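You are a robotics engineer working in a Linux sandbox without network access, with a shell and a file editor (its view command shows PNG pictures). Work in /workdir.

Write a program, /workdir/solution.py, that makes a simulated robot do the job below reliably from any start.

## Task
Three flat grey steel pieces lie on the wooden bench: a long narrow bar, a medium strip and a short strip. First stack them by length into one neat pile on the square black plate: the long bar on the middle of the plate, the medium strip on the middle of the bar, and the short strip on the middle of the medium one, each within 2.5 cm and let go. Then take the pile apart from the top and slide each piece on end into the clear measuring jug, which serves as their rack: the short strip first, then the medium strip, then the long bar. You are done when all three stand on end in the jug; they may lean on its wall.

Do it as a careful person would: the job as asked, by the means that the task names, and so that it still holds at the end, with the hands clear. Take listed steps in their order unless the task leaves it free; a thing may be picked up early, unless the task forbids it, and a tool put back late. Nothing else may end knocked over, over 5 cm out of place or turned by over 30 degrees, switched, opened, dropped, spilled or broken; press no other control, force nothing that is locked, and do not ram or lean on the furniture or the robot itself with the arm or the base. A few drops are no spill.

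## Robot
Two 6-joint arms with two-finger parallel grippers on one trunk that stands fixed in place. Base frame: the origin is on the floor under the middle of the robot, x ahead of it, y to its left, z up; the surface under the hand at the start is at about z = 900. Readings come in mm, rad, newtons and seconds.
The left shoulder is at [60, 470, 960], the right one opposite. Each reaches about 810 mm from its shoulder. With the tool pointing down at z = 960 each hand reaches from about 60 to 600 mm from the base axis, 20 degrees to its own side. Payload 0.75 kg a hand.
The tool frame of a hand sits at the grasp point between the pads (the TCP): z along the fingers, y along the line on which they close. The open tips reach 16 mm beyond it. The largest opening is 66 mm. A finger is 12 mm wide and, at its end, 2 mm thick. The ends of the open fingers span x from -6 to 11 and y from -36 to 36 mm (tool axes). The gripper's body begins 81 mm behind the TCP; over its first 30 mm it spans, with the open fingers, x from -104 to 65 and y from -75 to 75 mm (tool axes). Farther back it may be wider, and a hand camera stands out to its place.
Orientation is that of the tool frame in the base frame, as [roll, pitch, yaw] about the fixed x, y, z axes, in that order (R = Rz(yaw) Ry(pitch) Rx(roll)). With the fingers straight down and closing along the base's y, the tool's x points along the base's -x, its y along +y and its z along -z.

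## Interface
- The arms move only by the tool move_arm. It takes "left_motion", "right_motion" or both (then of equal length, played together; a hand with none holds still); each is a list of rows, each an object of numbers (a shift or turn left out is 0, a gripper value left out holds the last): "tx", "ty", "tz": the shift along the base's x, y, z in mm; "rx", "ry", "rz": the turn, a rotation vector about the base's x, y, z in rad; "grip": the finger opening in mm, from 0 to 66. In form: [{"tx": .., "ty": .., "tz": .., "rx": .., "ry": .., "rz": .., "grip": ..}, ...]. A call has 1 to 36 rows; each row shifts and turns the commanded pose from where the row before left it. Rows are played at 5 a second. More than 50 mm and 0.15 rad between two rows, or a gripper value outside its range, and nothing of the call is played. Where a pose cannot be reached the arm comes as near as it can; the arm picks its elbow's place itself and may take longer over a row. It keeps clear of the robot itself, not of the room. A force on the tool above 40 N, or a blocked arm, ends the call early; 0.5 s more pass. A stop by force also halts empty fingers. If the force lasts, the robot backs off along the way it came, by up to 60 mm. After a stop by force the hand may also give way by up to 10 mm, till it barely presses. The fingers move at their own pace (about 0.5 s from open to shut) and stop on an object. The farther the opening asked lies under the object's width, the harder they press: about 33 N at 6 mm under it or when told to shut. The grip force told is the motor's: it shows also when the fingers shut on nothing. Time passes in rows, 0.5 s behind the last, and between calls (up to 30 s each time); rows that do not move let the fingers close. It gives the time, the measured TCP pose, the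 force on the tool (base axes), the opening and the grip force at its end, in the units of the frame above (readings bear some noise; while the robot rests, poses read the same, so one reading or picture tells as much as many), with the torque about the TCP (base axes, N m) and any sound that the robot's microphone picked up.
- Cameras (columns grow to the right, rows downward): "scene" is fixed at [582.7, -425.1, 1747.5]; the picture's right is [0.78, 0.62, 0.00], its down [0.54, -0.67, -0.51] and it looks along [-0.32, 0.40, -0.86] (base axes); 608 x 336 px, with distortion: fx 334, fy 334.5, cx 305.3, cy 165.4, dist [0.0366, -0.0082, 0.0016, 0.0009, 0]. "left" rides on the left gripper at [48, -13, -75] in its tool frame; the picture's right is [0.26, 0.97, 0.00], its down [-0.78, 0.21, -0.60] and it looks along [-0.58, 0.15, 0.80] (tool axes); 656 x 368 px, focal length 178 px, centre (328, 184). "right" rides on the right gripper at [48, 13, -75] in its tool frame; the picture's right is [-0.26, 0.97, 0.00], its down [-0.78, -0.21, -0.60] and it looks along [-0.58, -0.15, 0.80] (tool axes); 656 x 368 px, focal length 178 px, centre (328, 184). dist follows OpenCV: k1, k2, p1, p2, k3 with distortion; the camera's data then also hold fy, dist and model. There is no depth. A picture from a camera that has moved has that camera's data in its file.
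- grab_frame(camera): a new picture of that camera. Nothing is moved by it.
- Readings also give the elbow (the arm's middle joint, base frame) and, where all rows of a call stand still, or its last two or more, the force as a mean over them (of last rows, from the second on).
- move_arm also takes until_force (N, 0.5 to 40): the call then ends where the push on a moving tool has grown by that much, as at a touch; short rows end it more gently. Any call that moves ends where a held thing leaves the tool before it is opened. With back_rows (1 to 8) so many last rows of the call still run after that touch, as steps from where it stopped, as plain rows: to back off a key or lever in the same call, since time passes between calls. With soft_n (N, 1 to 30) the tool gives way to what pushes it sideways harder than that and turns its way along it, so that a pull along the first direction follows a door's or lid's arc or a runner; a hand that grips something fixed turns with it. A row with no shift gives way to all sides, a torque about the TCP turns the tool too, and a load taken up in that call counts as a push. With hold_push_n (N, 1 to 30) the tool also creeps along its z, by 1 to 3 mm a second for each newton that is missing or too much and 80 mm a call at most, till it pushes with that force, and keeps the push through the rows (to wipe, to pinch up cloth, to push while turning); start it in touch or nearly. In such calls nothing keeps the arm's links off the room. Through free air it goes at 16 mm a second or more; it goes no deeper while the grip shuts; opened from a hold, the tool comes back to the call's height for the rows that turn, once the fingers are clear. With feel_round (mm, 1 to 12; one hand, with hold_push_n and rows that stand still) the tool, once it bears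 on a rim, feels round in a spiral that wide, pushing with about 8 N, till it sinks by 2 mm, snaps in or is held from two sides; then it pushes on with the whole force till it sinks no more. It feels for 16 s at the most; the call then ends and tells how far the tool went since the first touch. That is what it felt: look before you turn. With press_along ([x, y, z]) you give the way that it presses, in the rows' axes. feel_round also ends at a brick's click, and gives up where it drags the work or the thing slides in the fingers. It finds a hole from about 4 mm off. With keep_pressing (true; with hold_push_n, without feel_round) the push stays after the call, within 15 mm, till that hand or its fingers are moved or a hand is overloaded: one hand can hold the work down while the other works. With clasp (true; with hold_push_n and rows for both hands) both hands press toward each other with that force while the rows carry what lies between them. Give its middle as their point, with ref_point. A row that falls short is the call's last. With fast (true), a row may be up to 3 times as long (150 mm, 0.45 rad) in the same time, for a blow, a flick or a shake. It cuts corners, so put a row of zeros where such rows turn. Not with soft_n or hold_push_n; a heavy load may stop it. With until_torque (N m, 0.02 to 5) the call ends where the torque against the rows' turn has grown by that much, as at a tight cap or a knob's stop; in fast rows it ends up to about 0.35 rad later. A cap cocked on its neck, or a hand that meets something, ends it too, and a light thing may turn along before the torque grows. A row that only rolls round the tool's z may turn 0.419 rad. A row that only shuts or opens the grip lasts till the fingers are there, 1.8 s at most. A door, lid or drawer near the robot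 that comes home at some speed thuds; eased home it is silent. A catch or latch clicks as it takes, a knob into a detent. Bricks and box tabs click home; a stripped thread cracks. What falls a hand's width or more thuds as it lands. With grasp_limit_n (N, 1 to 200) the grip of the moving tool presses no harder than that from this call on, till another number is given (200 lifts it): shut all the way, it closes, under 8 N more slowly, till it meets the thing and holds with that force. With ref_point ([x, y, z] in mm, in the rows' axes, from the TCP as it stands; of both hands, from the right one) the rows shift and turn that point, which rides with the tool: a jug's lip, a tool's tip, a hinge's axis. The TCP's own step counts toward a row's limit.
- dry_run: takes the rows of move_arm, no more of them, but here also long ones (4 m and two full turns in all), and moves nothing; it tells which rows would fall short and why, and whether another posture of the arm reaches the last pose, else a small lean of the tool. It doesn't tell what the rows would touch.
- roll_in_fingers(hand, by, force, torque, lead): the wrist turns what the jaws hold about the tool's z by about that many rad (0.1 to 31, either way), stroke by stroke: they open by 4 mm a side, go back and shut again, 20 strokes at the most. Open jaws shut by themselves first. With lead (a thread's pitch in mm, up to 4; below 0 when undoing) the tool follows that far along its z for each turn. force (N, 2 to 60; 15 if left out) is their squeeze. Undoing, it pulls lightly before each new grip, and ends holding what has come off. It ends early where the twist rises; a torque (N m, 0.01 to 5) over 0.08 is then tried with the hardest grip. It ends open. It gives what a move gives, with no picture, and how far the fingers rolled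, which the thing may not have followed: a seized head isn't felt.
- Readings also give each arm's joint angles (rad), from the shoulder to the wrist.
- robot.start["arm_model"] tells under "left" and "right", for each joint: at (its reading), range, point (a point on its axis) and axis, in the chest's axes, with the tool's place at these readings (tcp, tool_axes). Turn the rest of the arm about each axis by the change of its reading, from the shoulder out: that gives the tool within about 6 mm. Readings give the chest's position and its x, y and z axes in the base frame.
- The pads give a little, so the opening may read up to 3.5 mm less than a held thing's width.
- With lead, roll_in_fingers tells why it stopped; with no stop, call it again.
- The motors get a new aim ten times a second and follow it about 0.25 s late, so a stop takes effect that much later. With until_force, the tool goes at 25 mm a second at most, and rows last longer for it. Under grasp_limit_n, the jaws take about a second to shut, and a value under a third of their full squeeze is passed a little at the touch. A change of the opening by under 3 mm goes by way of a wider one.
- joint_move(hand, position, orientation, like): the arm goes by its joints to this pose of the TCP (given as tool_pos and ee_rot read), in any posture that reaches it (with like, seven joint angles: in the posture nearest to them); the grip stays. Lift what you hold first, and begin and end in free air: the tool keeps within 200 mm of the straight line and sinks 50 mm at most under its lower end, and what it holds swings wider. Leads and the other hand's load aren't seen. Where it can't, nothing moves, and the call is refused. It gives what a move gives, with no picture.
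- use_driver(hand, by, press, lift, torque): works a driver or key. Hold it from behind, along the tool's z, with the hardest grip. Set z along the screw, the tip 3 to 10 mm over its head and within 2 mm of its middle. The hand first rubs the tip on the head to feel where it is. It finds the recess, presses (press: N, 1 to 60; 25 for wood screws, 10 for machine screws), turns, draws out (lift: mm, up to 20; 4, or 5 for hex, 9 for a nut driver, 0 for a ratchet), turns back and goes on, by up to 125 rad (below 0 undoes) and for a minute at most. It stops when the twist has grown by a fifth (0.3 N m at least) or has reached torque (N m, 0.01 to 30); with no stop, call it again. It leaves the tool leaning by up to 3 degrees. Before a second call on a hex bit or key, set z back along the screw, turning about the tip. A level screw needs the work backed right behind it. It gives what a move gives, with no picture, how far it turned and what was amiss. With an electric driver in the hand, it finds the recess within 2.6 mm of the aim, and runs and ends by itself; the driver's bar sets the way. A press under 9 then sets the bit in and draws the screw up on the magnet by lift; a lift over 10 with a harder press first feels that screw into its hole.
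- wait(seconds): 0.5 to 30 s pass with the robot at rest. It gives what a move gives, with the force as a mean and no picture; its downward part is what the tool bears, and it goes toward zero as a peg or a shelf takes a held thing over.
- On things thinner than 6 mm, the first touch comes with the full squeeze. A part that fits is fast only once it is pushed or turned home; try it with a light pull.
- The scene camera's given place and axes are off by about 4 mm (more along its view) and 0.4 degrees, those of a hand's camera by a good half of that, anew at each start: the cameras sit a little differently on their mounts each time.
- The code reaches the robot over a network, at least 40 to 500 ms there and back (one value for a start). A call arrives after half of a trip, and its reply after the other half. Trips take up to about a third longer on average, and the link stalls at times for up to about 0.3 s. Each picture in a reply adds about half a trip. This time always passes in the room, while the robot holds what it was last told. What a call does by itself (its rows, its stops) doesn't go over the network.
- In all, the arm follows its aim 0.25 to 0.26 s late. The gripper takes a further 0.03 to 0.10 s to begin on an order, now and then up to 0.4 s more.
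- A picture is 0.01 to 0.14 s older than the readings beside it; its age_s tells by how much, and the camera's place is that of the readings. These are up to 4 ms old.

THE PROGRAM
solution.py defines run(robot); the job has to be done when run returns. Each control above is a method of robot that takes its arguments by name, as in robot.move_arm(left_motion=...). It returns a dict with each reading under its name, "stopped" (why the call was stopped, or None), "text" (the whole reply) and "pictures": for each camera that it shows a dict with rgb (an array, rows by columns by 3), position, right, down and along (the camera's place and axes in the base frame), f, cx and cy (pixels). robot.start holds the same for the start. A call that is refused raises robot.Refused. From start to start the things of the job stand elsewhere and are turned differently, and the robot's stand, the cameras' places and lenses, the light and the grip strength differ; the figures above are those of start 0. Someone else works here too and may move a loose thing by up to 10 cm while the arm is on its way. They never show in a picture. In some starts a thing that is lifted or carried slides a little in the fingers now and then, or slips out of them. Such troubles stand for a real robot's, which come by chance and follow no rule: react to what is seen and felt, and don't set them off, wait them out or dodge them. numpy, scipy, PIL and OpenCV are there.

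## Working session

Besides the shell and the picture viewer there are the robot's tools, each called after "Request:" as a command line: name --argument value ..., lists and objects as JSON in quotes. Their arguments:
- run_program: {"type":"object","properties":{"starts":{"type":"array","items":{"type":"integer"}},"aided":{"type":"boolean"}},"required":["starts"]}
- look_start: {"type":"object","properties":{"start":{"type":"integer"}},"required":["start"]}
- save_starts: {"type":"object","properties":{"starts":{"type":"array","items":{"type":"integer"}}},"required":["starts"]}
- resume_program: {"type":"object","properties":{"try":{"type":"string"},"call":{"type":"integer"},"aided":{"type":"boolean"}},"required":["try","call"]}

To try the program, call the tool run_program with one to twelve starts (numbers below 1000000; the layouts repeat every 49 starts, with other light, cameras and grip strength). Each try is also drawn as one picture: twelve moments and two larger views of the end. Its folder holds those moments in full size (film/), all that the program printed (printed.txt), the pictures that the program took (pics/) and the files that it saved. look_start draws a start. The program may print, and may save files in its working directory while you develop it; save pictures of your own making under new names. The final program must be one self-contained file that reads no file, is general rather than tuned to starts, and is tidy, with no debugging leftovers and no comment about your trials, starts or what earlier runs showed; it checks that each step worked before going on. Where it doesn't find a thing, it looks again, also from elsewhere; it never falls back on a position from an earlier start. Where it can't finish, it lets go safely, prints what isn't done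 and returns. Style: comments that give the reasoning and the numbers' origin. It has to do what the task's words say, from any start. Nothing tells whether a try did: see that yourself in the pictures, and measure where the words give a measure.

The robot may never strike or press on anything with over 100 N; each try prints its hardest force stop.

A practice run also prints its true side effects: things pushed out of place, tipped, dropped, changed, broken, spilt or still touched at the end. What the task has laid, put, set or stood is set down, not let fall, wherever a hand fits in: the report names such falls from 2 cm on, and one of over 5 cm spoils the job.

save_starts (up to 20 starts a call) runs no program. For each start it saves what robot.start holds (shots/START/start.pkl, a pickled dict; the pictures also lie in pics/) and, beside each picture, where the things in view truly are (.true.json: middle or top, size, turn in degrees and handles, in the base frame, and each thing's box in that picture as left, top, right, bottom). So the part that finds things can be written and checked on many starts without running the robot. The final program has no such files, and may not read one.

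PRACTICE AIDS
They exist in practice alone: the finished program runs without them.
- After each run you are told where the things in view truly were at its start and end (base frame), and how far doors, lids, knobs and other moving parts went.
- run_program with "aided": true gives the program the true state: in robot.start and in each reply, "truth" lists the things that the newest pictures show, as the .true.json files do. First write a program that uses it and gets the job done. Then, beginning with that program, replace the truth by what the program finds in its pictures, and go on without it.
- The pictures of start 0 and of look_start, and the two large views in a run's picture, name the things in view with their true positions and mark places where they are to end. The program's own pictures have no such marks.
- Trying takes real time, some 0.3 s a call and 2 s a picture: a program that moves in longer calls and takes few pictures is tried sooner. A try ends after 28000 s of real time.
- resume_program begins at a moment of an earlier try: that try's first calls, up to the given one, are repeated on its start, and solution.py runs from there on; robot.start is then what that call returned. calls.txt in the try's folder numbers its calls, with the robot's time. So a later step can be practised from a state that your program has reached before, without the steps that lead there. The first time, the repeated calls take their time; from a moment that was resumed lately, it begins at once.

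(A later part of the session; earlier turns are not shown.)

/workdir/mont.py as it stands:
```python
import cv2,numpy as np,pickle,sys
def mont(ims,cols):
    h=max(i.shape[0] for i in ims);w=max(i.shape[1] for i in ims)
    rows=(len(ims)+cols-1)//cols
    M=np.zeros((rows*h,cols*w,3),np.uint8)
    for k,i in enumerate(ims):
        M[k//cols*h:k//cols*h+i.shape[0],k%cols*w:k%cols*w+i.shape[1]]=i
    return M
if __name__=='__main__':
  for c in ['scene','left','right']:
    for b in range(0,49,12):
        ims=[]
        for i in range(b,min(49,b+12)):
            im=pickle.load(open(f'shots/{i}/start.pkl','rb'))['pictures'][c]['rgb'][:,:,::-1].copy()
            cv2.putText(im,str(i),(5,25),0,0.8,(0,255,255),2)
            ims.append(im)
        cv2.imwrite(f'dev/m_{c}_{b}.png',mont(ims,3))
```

```bash
cd /workdir; ls; ls runs dev; cat exp_common.py kin.py feas.py
```

```text
dev
dv.py
e1.py
e2.py
e3.py
e4.py
e5.py
exp_common.py
feas.py
fit0.py
fit1.py
kin.py
mont.py
pics
runs
shots
solution.py
start0
tab.py
dev:
a.png
b.png
cal.pkl
fit0.png
fit13.png
fit27.png
fit4.png
m_left_0.png
m_left_12.png
m_left_24.png
m_left_36.png
m_left_48.png
m_right_0.png
m_right_12.png
m_right_24.png
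m_right_36.png
m_right_48.png
m_scene_0.png
m_scene_12.png
m_scene_24.png
m_scene_36.png
m_scene_48.png

runs:
004_start0
005_start8
006_start8
007_start8
008_start0
008_start13
008_start27
008_start4
009_start13
import numpy as np, pickle, time, cv2
from scipy.spatial.transform import Rotation as Rot
np.set_printoptions(precision=1, suppress=True, linewidth=200)
def Rz(a): return Rot.from_rotvec([0,0,a]).as_matrix()
def Ry(a): return Rot.from_rotvec([0,a,0]).as_matrix()
def Rx(a): return Rot.from_rotvec([a,0,0]).as_matrix()
DOWN=np.diag([-1.,1,-1])
def tool(yaw,tilt=0): return Rz(np.radians(yaw))@Ry(-np.radians(tilt))@DOWN
class X:
    def __init__(s,robot):
        s.r=robot; s.last=robot.start; s.log=[]; s.T={};s.quiet=False
        s.upd(robot.start)
    def upd(s,r):
        s.last=r
        for t in r.get('truth') or []: s.T[t['name']]=t
    def pose(s,h):
        return np.array(s.last[h+'_tool_pos']),Rot.from_euler('xyz',s.last[h+'_ee_rot']).as_matrix()
    def show(s,h,tag):
        r=s.last;p,R=s.pose(h)
        if tag or r['stopped']: print(f"{tag} p={p} F={r[h+'_contact_force']} w={r[h+'_gripper_width']} ff={r[h+'_finger_force']} {(r['stopped'] or '')[:90]}")
    def path(s,h,pts,grip=None,tag='',**kw):
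        p0,R0=s.pose(h);rows=[]
        for p,R in pts:
            d=p-p0;w=Rot.from_matrix(R@R0.T).as_rotvec()
            row=dict(zip(['tx','ty','tz','rx','ry','rz'],map(float,[*d,*w])))
            if grip is not None: row['grip']=grip
            rows.append(row);p0,R0=p,R
        for k in range(0,len(rows),36):
            s.upd(s.r.move_arm(**{h+'_motion':rows[k:k+36]},**kw))
        s.show(h,tag)
    def go(s,h,p=None,R=None,step=30,rs=0.12,grip=None,tag='',**kw):
        p0,R0=s.pose(h)
        p=p0 if p is None else np.array(p,float);R=R0 if R is None else R
        w=Rot.from_matrix(R@R0.T).as_rotvec()
        n=int(max(1,np.ceil(np.linalg.norm(p-p0)/step),np.ceil(np.linalg.norm(w)/rs)))
        s.path(h,[(p0+(p-p0)*k/n,Rot.from_rotvec(w*k/n).as_matrix()@R0) for k in range(1,n+1)],grip,tag,**kw)
    def by(s,h,d,**kw): s.go(h,s.pose(h)[0]+d,**kw)
    def settle(s,h,p,R,tol=1.2,n=6,tag='',**kw):
        for k in range(n):
            s.go(h,p,R,**kw)
            e=s.pose(h)[0]-p
            if np.linalg.norm(e)<tol: break
        if tag: print(tag,'settled',k+1,e)
    def snap(s,cam,tag=''):
        r=s.r.grab_frame(camera=cam)
        for t in r.get('truth') or []: s.T[t['name']]=t
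        s.log.append(dict(tag=tag,cam=cam,pic=dict(r['pictures'][cam]),state={k:v for k,v in s.last.items() if k not in('pictures','truth')},T=dict(s.T)))
        return r
    def th(s,n):
        t=s.T[n];print('   ',n[:5],t['centre'],'yaw',t.get('yaw'),'tilt',t.get('tilt'),t.get('foot_top_z'))
    def save(s): pickle.dump(s.log,open('log.pkl','wb'))
BAR,MED,SHORT,PLATE,JUG='sawn flat bar','long butt strip','short butt strip','scaly cover plate','water jug'
def touch(x,h,zexp,step=2.5):
    z=x.pose(h)[0][2]
    x.by(h,[0,0,min(0,zexp+6-z)],step=6)
    hist=[x.pose(h)[0][2]]
    for k in range(14):
        x.by(h,[0,0,-step]);hist.append(x.pose(h)[0][2])
        if len(hist)>2 and hist[-3]-hist[-1]<0.35*2*step: break
    print('touch',np.array(hist),x.last[h+'_contact_force'])
SH={'left':np.array([60,470,960.]),'right':np.array([60,-470,960.])}
def wrist_dist(h,p,R): return np.linalg.norm(np.array(p)-199.7*R[:,2]-SH[h])
def az(h,p): return np.degrees(np.arctan2(p[1]-SH[h][1],p[0]-60))
from dv import *
from fit0 import jugtrue
import itertools
SH={'left':np.array([60,470,960.]),'right':np.array([60,-470,960.])}
def frames(yaw,tilt):
    yaw,tilt=np.broadcast_arrays(np.radians(yaw),np.radians(tilt))
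    c,s,C,S=np.cos(yaw),np.sin(yaw),np.cos(tilt),np.sin(tilt)
    return np.stack([np.stack([-c*C,-s*C,-S],-1),np.stack([-s,c,0*c],-1),np.stack([c*S,s*S,-C],-1)],-1)
def arm(h,p,R):
    S=SH[h];W=p-199.7*R[...,2];d=W-S;D=np.linalg.norm(d,axis=-1);r=np.hypot(d[...,0],d[...,1])
    e=np.arctan2(d[...,2],r)+np.arccos(np.clip((306**2+D*D-300**2)/(2*306*D),-1,1))
    E=S+306*np.stack([np.cos(e)*d[...,0]/r,np.cos(e)*d[...,1]/r,np.sin(e)],-1)
    return W,E,D,e
def box(x,y,z,n=(3,3,2)): return np.array(list(itertools.product(*[np.linspace(*a,k) for a,k in zip((x,y,z),n)])))
HAND=np.vstack([box((-30,30),(-75,75),(-81,-120),(2,5,2)),box((-104,-60),(-25,25),(-81,-135),(2,2,2)),box((48,65),(-30,30),(-70,-111),(2,2,2)),box((-16,26),(-58,58),(-45,-65),(2,2,2)),box((-6,11),(-36,36),(16,16),(2,2,1))])
def clear(h,p,R,J,hd):
    W,E,D,e=arm(h,p,R)
    P=p[:,None]+np.einsum('nij,kj->nki',R,HAND);rad=np.zeros(len(HAND))
    t=np.linspace(0,1,10)[None,:,None]
    P=np.concatenate([P,W[:,None]+t[:,::3]*80*R[:,None,:,2],W[:,None]+t*(E-W)[:,None],E[:,None]+t[:,1:5]*(SH[h]-E)[:,None]],1);rad=np.r_[rad,[40]*4,[36]*14]
    def cyl(c,r,top):
        a=np.linalg.norm(P[...,:2]-c,axis=-1)-r;b=P[...,2]-top
        return (np.where((a>0)&(b>0),np.hypot(a,b),np.maximum(a,b))-rad).min(1)
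    if hd is None: c=cyl(J,101,1045)
    else:
        u=np.array([np.cos(hd),np.sin(hd)]);c=np.minimum.reduce([cyl(J,62,1045),cyl(J+u*80,22,1040),cyl(J-u*55,18,1045)])
    return c,D,e
def ok(h,p,R,J,hd,m=15,Dm=590):
    c,D,e=clear(h,p,R,J,hd);return (c>m)&(D<Dm)&(e>np.radians(12))
PIV=np.array([5,0,13.])
def station(h,pt,yaw,tilt,J,hd):
    yaw,tilt=np.broadcast_arrays(yaw,tilt);sh=yaw.shape
    R=frames(yaw.ravel(),tilt.ravel());p=np.broadcast_to(pt,sh+(3,)).reshape(-1,3)-R@PIV
    az=np.degrees(np.arctan2(p[:,1]-SH[h][1],p[:,0]-60));rel=(yaw.ravel()-az+180)%360-180
    return (ok(h,p,R,J,hd)&ok(h,p+[0,0,35]-R[...,2]*15,R,J,hd)&(abs(rel)<150)).reshape(sh)
TI=np.arange(0,41,5.);Y=np.arange(-180,180,10.)
if __name__=='__main__':
  for i in range(49):
    s,T=load(i);j=jugtrue(T);J=np.array(j['centre'][:2]);pl=np.array(T[PIECES[3]]['centre'])
    line=f'{i:2d} jug r '+' '.join(f'{np.linalg.norm(J-SH[h][:2]):.0f}' for h in SH)+f' d={np.linalg.norm(J-pl[:2]):.0f}'
    for hd in (None,np.radians(j['yaw'])):
        yy,tt=np.meshgrid(Y,TI,indexing='ij');u=np.stack([np.cos(np.radians(yy)),np.sin(np.radians(yy)),0*yy],-1)
        line+='  ||'
        for h in SH:
            F=station(h,np.r_[pl[:2],910],yy,tt,J,hd);Eg=station(h,np.r_[pl[:2],920]-u*40,yy,tt,J,hd)&station(h,np.r_[pl[:2],910]-u*70,yy,tt,J,hd)
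            mt=lambda F:(f'{TI[F.any(0)].min():2.0f}' if F.any() else '--')
            line+=f' {h[0]}: mid {mt(F)}({F.any(1).sum():2d}) end {mt(Eg)} pcs '
            for n in PIECES[:3]:
                line+=mt(station(h,np.array(T[n]['centre']),*np.meshgrid([0,180.],TI,indexing='ij'),J,hd))+' '
    print(line)
```

```bash
cd /workdir; cat e5.py dv.py fit0.py fit1.py; cat tab.py; python3 tab.py
```

```text
def inhand(x,h,name,tag):
    t=x.T[name];p,R=x.pose(h);c=R.T@(np.array(t['centre'])-p)
    d=c-[4,0,12]
    print(f"{tag:10s} c_tool={c} dist={np.hypot(d[0],d[2]):.1f} beta={np.degrees(np.arctan2(-d[0],d[2])):.1f} tilt={t['tilt']} z={t['foot_top_z']} w={x.last[h+'_gripper_width']} ff={x.last[h+'_finger_force']}")
def run(robot):
    x=X(robot);h='left';name=SHORT;inset=16;tilt=25
    x.go('right',[300,-560,1180],tool(0,20),step=45)
    t=x.T[name];c=np.array(t['centre']);L=t['size'][0]
    R=tool(0,tilt);piv=np.array([6,0,12])
    x.go(h,[c[0]-70,c[1]-30,1100],R,grip=66);x.snap(h)
    c=np.array(x.T[name]['centre']);g=np.array([c[0]-L/2+inset,c[1],904.])
    x.settle(h,g+[0,0,40]-R@piv,R,tag='pre')
    touch(x,h,(g-R@piv)[2])
    p=x.pose(h)[0];g=np.array(x.T[name]['centre'])+[-L/2+inset,0,0]
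    x.settle(h,np.r_[(g-R@piv)[:2],p[2]+2.5],R,tol=.8,n=10,tag='up')
    x.go(h,grip=0,tag='close');x.snap(h);inhand(x,h,name,'closed')
    x.by(h,[0,0,40],step=6);inhand(x,h,name,'lift')
    x.by(h,[0,0,100],step=15);inhand(x,h,name,'lift')
    for f in (20,14,10,8):
        x.go(h,grip=0,grasp_limit_n=f);x.upd(robot.wait(seconds=1));inhand(x,h,name,f'lim{f}')
    x.snap(h)
    for a in (35,45,55):
        x.go(h,None,tool(0,a),rs=.05);inhand(x,h,name,f'tilt{a}')
    x.go(h,grip=0,grasp_limit_n=200);x.upd(robot.wait(seconds=1));inhand(x,h,name,'firm');x.snap(h)
    t=x.T[name];p,R=x.pose(h)
    beta=90-t['tilt']-55
    j=x.T[JUG];a=np.radians(j['yaw']);J=np.array(j['centre'])-14.5*np.array([np.cos(a),np.sin(a),0])
    yaw=az(h,J);u=Rz(np.radians(yaw))[:,0]
    x.go(h,[p[0]-30,p[1],1200],tool(0,-beta));inhand(x,h,name,'vert')
    R=tool(yaw,-beta-5)
    x.settle(h,np.r_[(J-u*100)[:2],1190],R);x.snap(h);inhand(x,h,name,'back')
    for z in (1180,1120,1070,1045,1035,1028,1022,1016,1012):
        x.settle(h,np.r_[(J+u*22)[:2],z],R,n=3,step=10);x.show(h,f'z{z}');inhand(x,h,name,'');x.th(JUG)
        if z in(1180,1070,1022): x.snap(h)
        if x.T[name]['foot_top_z'][0]<905.5:break
    x.go(h,grip=58,tag='open');x.th(name);x.snap(h)
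    x.by(h,-R[:,2]*30+[0,0,70],step=10);x.th(name);x.th(JUG);x.snap(h)
    x.go(h,np.r_[J[:2]-u[:2]*10,1130],tool(yaw,0),grip=66);x.snap(h);x.snap('scene')
    x.save()
import json,pickle,numpy as np,cv2
from mont import mont
def load(i):
    s=pickle.load(open(f'/workdir/shots/{i}/start.pkl','rb'))
    T={}
    for c in ['scene','left','right']:
        for t in json.load(open(f'/workdir/shots/{i}/pics/000_{c}.true.json'))['things']:
            T[t['name']]=t
    return s,T
def proj(p,P):
    P=np.asarray(P,float)-np.asarray(p['position'])
    x=P@np.asarray(p['right']);y=P@np.asarray(p['down']);z=P@np.asarray(p['along'])
    z=np.maximum(z,1)
    x=x/z;y=y/z
    if 'dist' in p:
        k1,k2,p1,p2,k3=p['dist'];r2=x*x+y*y;g=1+k1*r2+k2*r2*r2+k3*r2**3
        x,y=x*g+2*p1*x*y+p2*(r2+2*x*x),y*g+p1*(r2+2*y*y)+2*p2*x*y
    return np.stack([p['cx']+p['f']*x,p['cy']+p.get('fy',p['f'])*y],-1)
def rect(t,z=None):
    a=np.radians(t['yaw']);u=np.array([np.cos(a),np.sin(a),0]);v=np.array([-np.sin(a),np.cos(a),0])
    c=np.array(t['centre'],float);c[2]=t['foot_top_z'][1] if z is None else z
    L,W=t['size'][:2]
    return np.array([c+u*L/2*i+v*W/2*j for i,j in [(1,1),(1,-1),(-1,-1),(-1,1)]])
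def circ(c,r,z,n=60):
    a=np.linspace(0,2*np.pi,n);return np.stack([c[0]+r*np.cos(a),c[1]+r*np.sin(a),z+0*a],-1)
def draw(im,p,P,col,s=1,closed=True):
    cv2.polylines(im,[np.round(((proj(p,P)+.5)*s-.5)*16).clip(-1e6,1e6).astype(np.int32)],closed,col,1,cv2.LINE_AA,4)
PIECES=['sawn flat bar','long butt strip','short butt strip','scaly cover plate']
def overlay(p,T,s=1):
    im=cv2.resize(p['rgb'][:,:,::-1],None,fx=s,fy=s,interpolation=cv2.INTER_CUBIC)
    for n in PIECES:
        if n in T: draw(im,p,rect(T[n]),(0,255,0),s)
    j=T['water jug'];draw(im,p,circ(j['centre'],60,1045),(0,255,255),s);draw(im,p,circ(j['centre'],50,900),(0,255,255),s)
    return im
"""offline: true camera pose from known objects"""
from dv import *
from scipy.spatial.transform import Rotation as Rot
from scipy.optimize import least_squares
np.set_printoptions(precision=2,suppress=True,linewidth=200)
def campose(p): 
    A=np.array([p['right'],p['down'],p['along']]).T;u,_,v=np.linalg.svd(A);return np.array(p['position'],float),u@v
def toolpose(s,h): return np.array(s[h+'_tool_pos']),Rot.from_euler('xyz',s[h+'_ee_rot']).as_matrix()
def pj(p,c,A,P):
    q=(P-c)@A;z=np.maximum(q[...,2],1)
    return np.stack([p['cx']+p['f']*q[...,0]/z,p['cy']+p['f']*q[...,1]/z],-1)
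def samp(im,uv):
    sh=uv.shape[:-1];uv=uv.reshape(-1,2);n=len(uv);m=(n+999)//1000*1000
    U=np.zeros((m,2),np.float32);U[:n]=uv
    o=cv2.remap(im,U.reshape(-1,1000,2),None,cv2.INTER_LINEAR,borderMode=cv2.BORDER_REPLICATE)
    return o.reshape(m,-1)[:n].reshape(*sh,*im.shape[2:])
def fmask(p,Cm,Am,w):
    m=np.zeros(p['rgb'].shape[:2],np.uint8)
    for sg in(-1,1):
        prof=[(16,-6,11,0,3),(-42,-14,22,3,23),(-55,-17,28,5,26),(-66,-17,26,5,26),(-70,-17,22,5,26),(-100,-30,21,5,26)]
        for a,b in zip(prof,prof[1:]):
            P=np.array([[x,sg*(w/2+y),z] for z,x0,x1,y0,y1 in(a,b) for x in(x0,x1) for y in(y0,y1)],float)
            uv=pj(p,Cm,Am,P)
            cv2.fillConvexPoly(m,cv2.convexHull(np.clip(uv,-3000,3000).astype(np.int32)),1)
    return cv2.dilate(m,np.ones((13,13),np.uint8))
def edges(T,c,skip=()):
    P=[];D=[];N=[];K=[]
    for n in PIECES:
        if n not in T or n in skip: continue
        t=T[n];Q=rect(t);hgt=t['size'][2]
        for i in range(4):
            a,b=Q[i],Q[(i+1)%4];l=np.linalg.norm(b-a);d=(b-a)/l;o=(a+b)/2-Q.mean(0);o/=np.linalg.norm(o)
            s=np.arange(3,l-2,3.)[:,None];pts=a+s*d
            vis=(c-a)@o>0
            if n==PIECES[3]:
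                if vis: pts=pts-[0,0,hgt]
                k=1
            else: k=0
            P.append(pts);D.append(np.tile(d,(len(s),1)));N.append(np.tile(o,(len(s),1)));K+=[k]*len(s)
    return np.vstack(P),np.vstack(D),np.vstack(N),np.array(K)
def fit(l,Cm,Am,skip=(),show=None):
    p=l['pic'];c0,A0=campose(p);h=l['cam'];T=l['T']
    rgb=cv2.GaussianBlur(p['rgb'].astype(np.float32),(0,0),.7)
    lum=np.log(rgb.sum(2)/3+8);chrom=(rgb[...,0]-rgb[...,2])/(rgb.sum(2)+20)
    F=np.dstack([chrom*5,lum]);m=fmask(p,Cm,Am,l['state'][h+'_gripper_width']).astype(np.float32)
    m[:3]=m[-3:]=1;m[:,:3]=m[:,-3:]=1
    Rt=A0@Am.T;t=c0-Rt@Cm
    def cam(x):
        dR=Rot.from_rotvec(x[3:]).as_matrix();return t+x[:3]+dR@(c0-t),dR@A0
    P,D,N,K=edges(T,c0,skip)
    g=np.radians(np.arange(-8,8.1,1.));best=(-1e9,0)
    Ps,Ns,Ks=P[::3],N[::3],K[::3]
    W=np.stack(np.meshgrid(g,g,g),-1).reshape(-1,3);dR=Rot.from_rotvec(W).as_matrix()
    cs=t+dR@(c0-t);As=dR@A0
    def pp(Q):
        q=np.einsum('knj,kji->kni',Q[None]-cs[:,None],As);z=np.maximum(q[...,2],1)
        return np.stack([p['cx']+p['f']*q[...,0]/z,p['cy']+p['f']*q[...,1]/z],-1)
    a,b=pp(Ps-Ns*8),pp(Ps+Ns*8);Fb=cv2.GaussianBlur(F,(0,0),1)
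    d=samp(Fb,b)-samp(Fb,a);v=(samp(m,a)+samp(m,b))<.1
    sc=(np.clip(np.where(Ks==0,d[...,0],d[...,1]),-1,1)*v).sum(1)
    x=np.r_[0,0,0,W[np.argmax(sc)]]
    for r in (8,6,4,3,2,2):
        c,A=cam(x);uv=pj(p,c,A,P);tn=pj(p,c,A,P+D)-uv;tn/=np.linalg.norm(tn,axis=1,keepdims=True)+1e-9
        n=np.c_[-tn[:,1],tn[:,0]];n*=np.sign(((pj(p,c,A,P+N)-uv)*n).sum(1))[:,None]
        ts=np.arange(-r-1,r+1.01,.25);S=uv[:,None]+ts[None,:,None]*n[:,None]
        pr=samp(rgb,S);ok=(samp(m,S).max(1)<.1)&((P-c)@A[:,2]>30)
        ch=pr[...,0]-pr[...,2];lu=pr.sum(2)/3
        inside=(ch[:,:3].mean(1)/lu[:,:3].mean(1))[:,None]
        f=np.where(K[:,None]==0,(ch/(lu+7)) if r>2 else ch-inside*lu,lu)
        gr=f[:,8:]-f[:,:-8];k=gr.argmax(1);ok&=(k>0)&(k<gr.shape[1]-1);k=np.clip(k,1,gr.shape[1]-2);i=np.arange(len(k))
        y0,y1,y2=gr[i,k-1],gr[i,k],gr[i,k+1];off=ts[4:-4][k]+.25*.5*(y0-y2)/np.minimum(y0-2*y1+y2,-1e-6)
        tgt=uv+off[:,None]*n
        def res(x):
            c,A=cam(x);return np.r_[((pj(p,c,A,P[ok])-tgt[ok])*n[ok]).sum(1),x[:3]/30,x[3:]/.2]
        o=least_squares(res,x,loss='cauchy',f_scale=max(.3,r/6),x_scale=[1,1,1,.005,.005,.005]);x=o.x
    rr=o.fun[:-6];cov=np.linalg.inv(o.jac.T@o.jac+1e-9*np.eye(6))*.25*10
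    if show is not None:
        c,A=cam(x);q=dict(p,position=c,right=A[:,0],down=A[:,1],along=A[:,2]);im=overlay(q,{**T,'water jug':jugtrue(T)});im[m>0]//=2;show.append(im)
    return dict(x=x,t=t,R=Rt,n=ok.sum(),med=np.median(abs(rr)),sd=np.sqrt(np.diag(cov)),cam=cam(x))
def jugtrue(T):
    j=dict(T['water jug']);a=np.radians(j['yaw']);j['centre']=list(np.array(j['centre'])-14.5*np.array([np.cos(a),np.sin(a),0]));return j
def mount(i,h):
    s,_=load(i%49);c,A=campose(s['pictures'][h]);t,R=toolpose(s,h);return R.T@(c-t),R.T@A
if __name__=='__main__':
  out={}
  for i in (0,4,13,27):
    L=pickle.load(open(f'runs/008_start{i}/log.pkl','rb'));sh=[]
    for h in('left','right'):
        Cm,Am=mount(i,h);print(i,h,Cm,Am[:,2])
        for l in L:
            if l['cam']==h and l['tag']=='cal':
                r=fit(l,Cm,Am,show=sh);r['q']=l['state'][h+'_joint angles'];r['l']=l;out.setdefault((i,h),[]).append(r)
                if i in(0,13):print('  dp',r['x'][:3].round(1),'rot',np.degrees(r['x'][3:]).round(1),'tool dp',(r['R'].T@r['x'][:3]).round(1),'rot',np.degrees(r['R'].T@r['x'][3:]).round(1),r['n'],round(r['med'],2),r['sd'][:3].max().round(1))
    cv2.imwrite(f'dev/fit{i}.png',mont(sh[::3],3))
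  pickle.dump(out,open('dev/cal.pkl','wb'))
from fit0 import *
out=pickle.load(open('dev/cal.pkl','rb'))
def fk(m,q):
    at=np.array(m['at']);ax=np.array(m['axis']);pt=np.array(m['point'])+[0,0,960]
    R=np.eye(3);t=np.zeros(3);J=[]
    for j in (0,1,3,4,5,6):
        a=ax[j]/np.linalg.norm(ax[j]);J.append((R@a,R@pt[j]+t))
        Rj=Rot.from_rotvec(a*(q[j]-at[j])).as_matrix();t=t+R@(pt[j]-Rj@pt[j]);R=R@Rj
    p=R@(np.array(m['tcp'])+[0,0,960])+t
    return p,J
def sk(v): return np.array([[0,-v[2],v[1]],[v[2],0,-v[0]],[-v[1],v[0],0]])
for (i,h),rs in out.items():
    m=load(i)[0]['arm_model'][h]
    for name in ('joint','joint+mount','joint+mount+flex','joint+mount+base','all'):
        A=[];b=[];Wt=[]
        for r in rs:
            if r['n']<200: continue
            p,J=fk(m,r['q']);Jm=np.array([np.r_[np.cross(a,p-o),a] for a,o in J]).T
            R=r['R'];cols=[Jm];pri=[.1]*6
            if 'mount' in name or name=='all':
                cols.append(np.block([[R,np.zeros((3,3))],[np.zeros((3,3)),R]]));pri+=[2]*3+[.005]*3
            if 'flex' in name or name=='all':
                cm=[(J[1][1]+J[2][1])/2,(J[2][1]+J[4][1])/2,J[4][1]*.55+p*.45];ms=[.8,.8,.9]
                tau=[sum(np.cross(cm[k]-J[j][1],[0,0,-9.8e-3*ms[k]])@J[j][0] for k in range(f,3)) for j,f in((1,0),(2,1),(3,2),(4,2))]
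                cols.append(Jm[:,1:5]*tau);pri+=[.005,.005,.02,.02]
            if 'base' in name or name=='all':
                cols.append(np.r_[np.eye(3),np.zeros((3,3))]);pri+=[15]*3
            A.append(np.hstack(cols));b.append(r['x']);Wt.append(1/np.r_[[2]*3,[.006]*3])
        A=np.vstack(A);b=np.concatenate(b);Wt=np.concatenate(Wt);pri=np.array(pri)
        s=np.linalg.lstsq(np.vstack([A*Wt[:,None],np.diag(1/pri)]),np.r_[b*Wt,pri*0],rcond=None)[0]
        e=(A@s-b).reshape(-1,6)
        print(i,h,f'{name:17s} rms',np.sqrt((e[:,:3]**2).mean()).round(1),np.degrees(np.sqrt((e[:,3:]**2).mean())).round(2),'off',np.degrees(s[:6]).round(1), s[6:9].round(1) if name=='all' else '', s[-3:].round(1) if name=='all' else '',(s[12:16]*1000).round(1) if name=='all' else '')
import json,pickle,numpy as np
names=set()
for i in range(49):
    s=pickle.load(open(f'shots/{i}/start.pkl','rb'))
    T={}
    for c in ['scene','left','right']:
        for t in json.load(open(f'shots/{i}/pics/000_{c}.true.json'))['things']:
            T[t['name']]=t
    names|=set(T)
    print(i,'L',np.round(s['left_tool_pos']).astype(int),'R',np.round(s['right_tool_pos']).astype(int),end=' ')
    print(' | '.join(f"{n.split()[0][:4]}:{T[n]['centre'][0]:.0f},{T[n]['centre'][1]:.0f} y{T[n].get('yaw'):.0f}" for n in ['sawn flat bar','long butt strip','short butt strip','scaly cover plate','water jug','sanding block'] if n in T))
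print(names)
0 L [ 287   42 1089] R [ 369 -289 1092] sawn:341,-247 y180 | long:469,-309 y180 | shor:384,268 y180 | scal:390,-137 y180 | wate:349,60 y-136 | sand:700,-467 y180
1 L [ 345  335 1091] R [ 290  -20 1089] sawn:375,-52 y180 | long:486,-132 y180 | shor:381,456 y180 | scal:421,67 y-7 | wate:416,296 y121
2 L [ 311  170 1090] R [ 316 -162 1090] sawn:397,-174 y-180 | long:430,-238 y-180 | shor:369,313 y-180 | scal:432,-25 y-23 | wate:566,160 y-179
3 L [ 309  173 1090] R [ 365 -671 1074] sawn:497,-128 y-180 | long:371,-184 y-180 | shor:428,444 y-180 | scal:395,-1 y-74 | wate:388,226 y32
4 L [ 393  303 1091] R [ 301 -470 1158] sawn:374,-10 y-180 | long:503,-152 y-180 | shor:479,472 y-180 | scal:484,143 y-172 | wate:343,321 y162
5 L [ 274   95 1121] R [ 269 -108 1121] sawn:394,-193 y180 | long:467,-268 y180 | shor:423,315 y180 | scal:403,-3 y81 | wate:382,197 y15
6 L [ 310  172 1091] R [ 277  -89 1090] sawn:335,-123 y180 | long:430,-230 y180 | shor:407,307 y180 | scal:483,38 y-9 | wate:435,198 y0
7 L [ 259  130 1090] R [ 275  -94 1119] sawn:336,-162 y-180 | long:338,-269 y-180 | shor:389,332 y-180 | scal:444,-14 y-120 | wate:320,205 y176
8 L [ 265  119 1111] R [ 314 -165 1090] sawn:363,-189 y180 | long:376,-280 y180 | shor:532,314 y180 | scal:477,-68 y-5 | wate:420,118 y-149
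9 L [ 284   59 1089] R [ 300 -743 1085] sawn:640,-218 y180 | long:541,-281 y180 | shor:553,220 y180 | scal:443,-94 y165 | wate:372,123 y65
10 L [ 281  215 1128] R [ 286  -48 1090] sawn:491,-69 y180 | long:356,-202 y180 | shor:475,454 y180 | scal:472,93 y-117 | wate:445,300 y-21
11 L [ 288   30 1089] R [ 270 -229 1144] sawn:354,-228 y180 | long:424,-373 y180 | shor:316,286 y180 | scal:316,-120 y180 | wate:378,80 y106
12 L [ 289   31 1088] R [ 300 -189 1091] sawn:516,-243 y180 | long:533,-408 y180 | shor:345,179 y180 | scal:427,-117 y-98 | wate:478,60 y-166
13 L [ 280   77 1090] R [ 304 -182 1090] sawn:496,-238 y-180 | long:379,-389 y-180 | shor:453,253 y-180 | scal:436,-73 y-138 | wate:436,116 y176
14 L [ 300  470 1158] R [ 270 -229 1168] sawn:375,-354 y180 | long:360,-441 y180 | shor:477,199 y180 | scal:413,-209 y-178 | wate:429,9 y-30
15 L [ 274   96 1090] R [ 311 -171 1118] sawn:526,-258 y180 | long:547,-310 y180 | shor:415,288 y180 | scal:355,-100 y112 | wate:476,102 y-99
16 L [ 265  118 1090] R [ 262 -126 1090] sawn:351,-181 y180 | long:522,-261 y180 | shor:320,359 y180 | scal:359,-61 y174 | wate:482,119 y-91
17 L [ 268  112 1121] R [ 313 -734 1078] sawn:637,-246 y-180 | long:562,-341 y-180 | shor:607,320 y-180 | scal:612,-94 y-158 | wate:596,189 y170
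18 L [ 276   91 1090] R [ 300 -189 1091] sawn:348,-215 y-180 | long:416,-377 y-180 | shor:326,281 y-180 | scal:366,-95 y8 | wate:538,51 y-104
19 L [ 304  183 1090] R [ 274  -94 1090] sawn:454,-119 y180 | long:506,-206 y180 | shor:421,422 y180 | scal:356,-20 y180 | wate:495,137 y5
20 L [ 311  170 1090] R [ 287  -42 1089] sawn:453,-116 y180 | long:466,-185 y180 | shor:374,334 y180 | scal:328,71 y160 | wate:552,261 y-2
21 L [ 286   50 1089] R [ 314 -163 1090] sawn:475,-256 y-180 | long:476,-331 y-180 | shor:492,282 y-180 | scal:325,-127 y-142 | wate:534,72 y-72
22 L [ 264  121 1112] R [ 335 -710 1078] sawn:457,-132 y180 | long:458,-288 y180 | shor:513,316 y180 | scal:396,-6 y11 | wate:308,193 y101
23 L [ 271  104 1125] R [ 337 -708 1078] sawn:525,-156 y-180 | long:496,-281 y-180 | shor:443,378 y-180 | scal:440,-35 y-97 | wate:368,164 y-60
24 L [ 267  114 1090] R [ 279  -77 1089] sawn:349,-127 y180 | long:367,-278 y180 | shor:476,342 y180 | scal:390,-14 y180 | wate:367,160 y164
25 L [ 301  188 1091] R [ 284  -59 1090] sawn:439,-81 y-180 | long:349,-206 y-180 | shor:531,341 y-180 | scal:406,40 y-18 | wate:338,274 y-100
26 L [ 278   83 1089] R [ 282 -760 1079] sawn:478,-208 y180 | long:379,-378 y180 | shor:477,230 y180 | scal:319,-73 y-4 | wate:490,48 y-107
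27 L [ 304  181 1130] R [ 284  -61 1089] sawn:347,-61 y-180 | long:379,-164 y-180 | shor:389,390 y-180 | scal:493,69 y136 | wate:435,241 y0
28 L [ 275   93 1089] R [ 301 -187 1090] sawn:413,-200 y-180 | long:424,-262 y-180 | shor:463,281 y-180 | scal:393,-82 y-3 | wate:502,127 y7
29 L [ 294  198 1124] R [ 353 -688 1078] sawn:487,-178 y-180 | long:501,-270 y-180 | shor:564,368 y-180 | scal:518,59 y-70 | wate:382,300 y133
30 L [ 312  169 1091] R [ 360 -677 1079] sawn:544,-132 y-180 | long:486,-199 y-180 | shor:520,406 y-180 | scal:513,51 y-107 | wate:472,234 y-17
31 L [ 267  114 1090] R [ 335 -711 1077] sawn:493,-184 y-180 | long:318,-248 y-180 | shor:408,340 y-180 | scal:415,-55 y8 | wate:442,190 y-64
32 L [ 281   74 1090] R [ 327 -260 1092] sawn:511,-278 y-180 | long:495,-432 y-180 | shor:473,171 y-180 | scal:525,-123 y27 | wate:495,60 y0
33 L [ 349  231 1090] R [ 280  -78 1120] sawn:401,-116 y180 | long:441,-171 y180 | shor:301,337 y180 | scal:373,60 y118 | wate:509,243 y10
34 L [ 268  111 1113] R [ 341 -704 1078] sawn:565,-152 y-180 | long:436,-250 y-180 | shor:365,324 y-180 | scal:471,-23 y-122 | wate:532,215 y-98
35 L [ 316  160 1090] R [ 281  -72 1090] sawn:393,-145 y180 | long:553,-258 y180 | shor:476,374 y180 | scal:468,-28 y-13 | wate:505,237 y12
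36 L [ 285   56 1089] R [ 297 -294 1140] sawn:544,-322 y-180 | long:512,-389 y-180 | shor:381,199 y-180 | scal:403,-167 y111 | wate:467,21 y19
37 L [ 284   57 1089] R [ 345 -237 1091] sawn:555,-193 y-180 | long:518,-383 y-180 | shor:409,235 y-180 | scal:441,-89 y-90 | wate:486,86 y-176
38 L [ 288   31 1089] R [ 356 -398 1092] sawn:437,-369 y-180 | long:370,-435 y-180 | shor:406,189 y-180 | scal:450,-218 y-151 | wate:378,33 y35
39 L [ 283   63 1090] R [ 240 -670 1116] sawn:503,-272 y180 | long:548,-367 y180 | shor:555,303 y180 | scal:531,-42 y109 | wate:535,147 y8
40 L [ 289   30 1088] R [ 295 -196 1131] sawn:446,-281 y180 | long:424,-367 y180 | shor:384,250 y180 | scal:360,-147 y12 | wate:439,109 y-108
41 L [ 289   25 1089] R [ 262 -774 1078] sawn:567,-322 y-180 | long:388,-398 y-180 | shor:515,238 y-180 | scal:555,-199 y-153 | wate:579,52 y-33
42 L [ 270  107 1089] R [ 307 -739 1076] sawn:509,-260 y180 | long:360,-326 y180 | shor:516,302 y180 | scal:472,-97 y-132 | wate:514,196 y-3
43 L [ 275  224 1144] R [ 287  -43 1089] sawn:457,-33 y180 | long:477,-133 y180 | shor:381,430 y180 | scal:526,95 y12 | wate:495,301 y20
44 L [ 331  323 1141] R [ 398 -606 1083] sawn:487,-22 y180 | long:330,-107 y180 | shor:427,481 y180 | scal:460,122 y-13 | wate:376,334 y153
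45 L [ 278   84 1089] R [ 316 -161 1090] sawn:570,-144 y180 | long:491,-316 y180 | shor:380,337 y180 | scal:338,-94 y-90 | wate:369,128 y-18
46 L [ 330  256 1091] R [ 286  -47 1089] sawn:510,-76 y-180 | long:347,-171 y-180 | shor:473,454 y-180 | scal:347,47 y106 | wate:352,287 y-27
47 L [ 266  116 1090] R [ 323 -724 1078] sawn:423,-190 y180 | long:479,-303 y180 | shor:436,326 y180 | scal:446,-57 y-14 | wate:529,193 y82
48 L [ 278   81 1090] R [ 300 -746 1080] sawn:547,-205 y180 | long:424,-302 y180 | shor:381,247 y180 | scal:327,-95 y-163 | wate:460,113 y-97
{'vice screw bar', 'steel offcut', 'lid', 'long butt strip', 'scrap dish', 'vice jaw', 'scaly cover plate', 'right fitting bench drawer', 'left fitting bench drawer', 'sawn flat bar', 'short butt strip', 'jug', 'sanding block', 'bench grinder wheels', 'water jug', 'safety goggles', 'bench grinder switch'}
```

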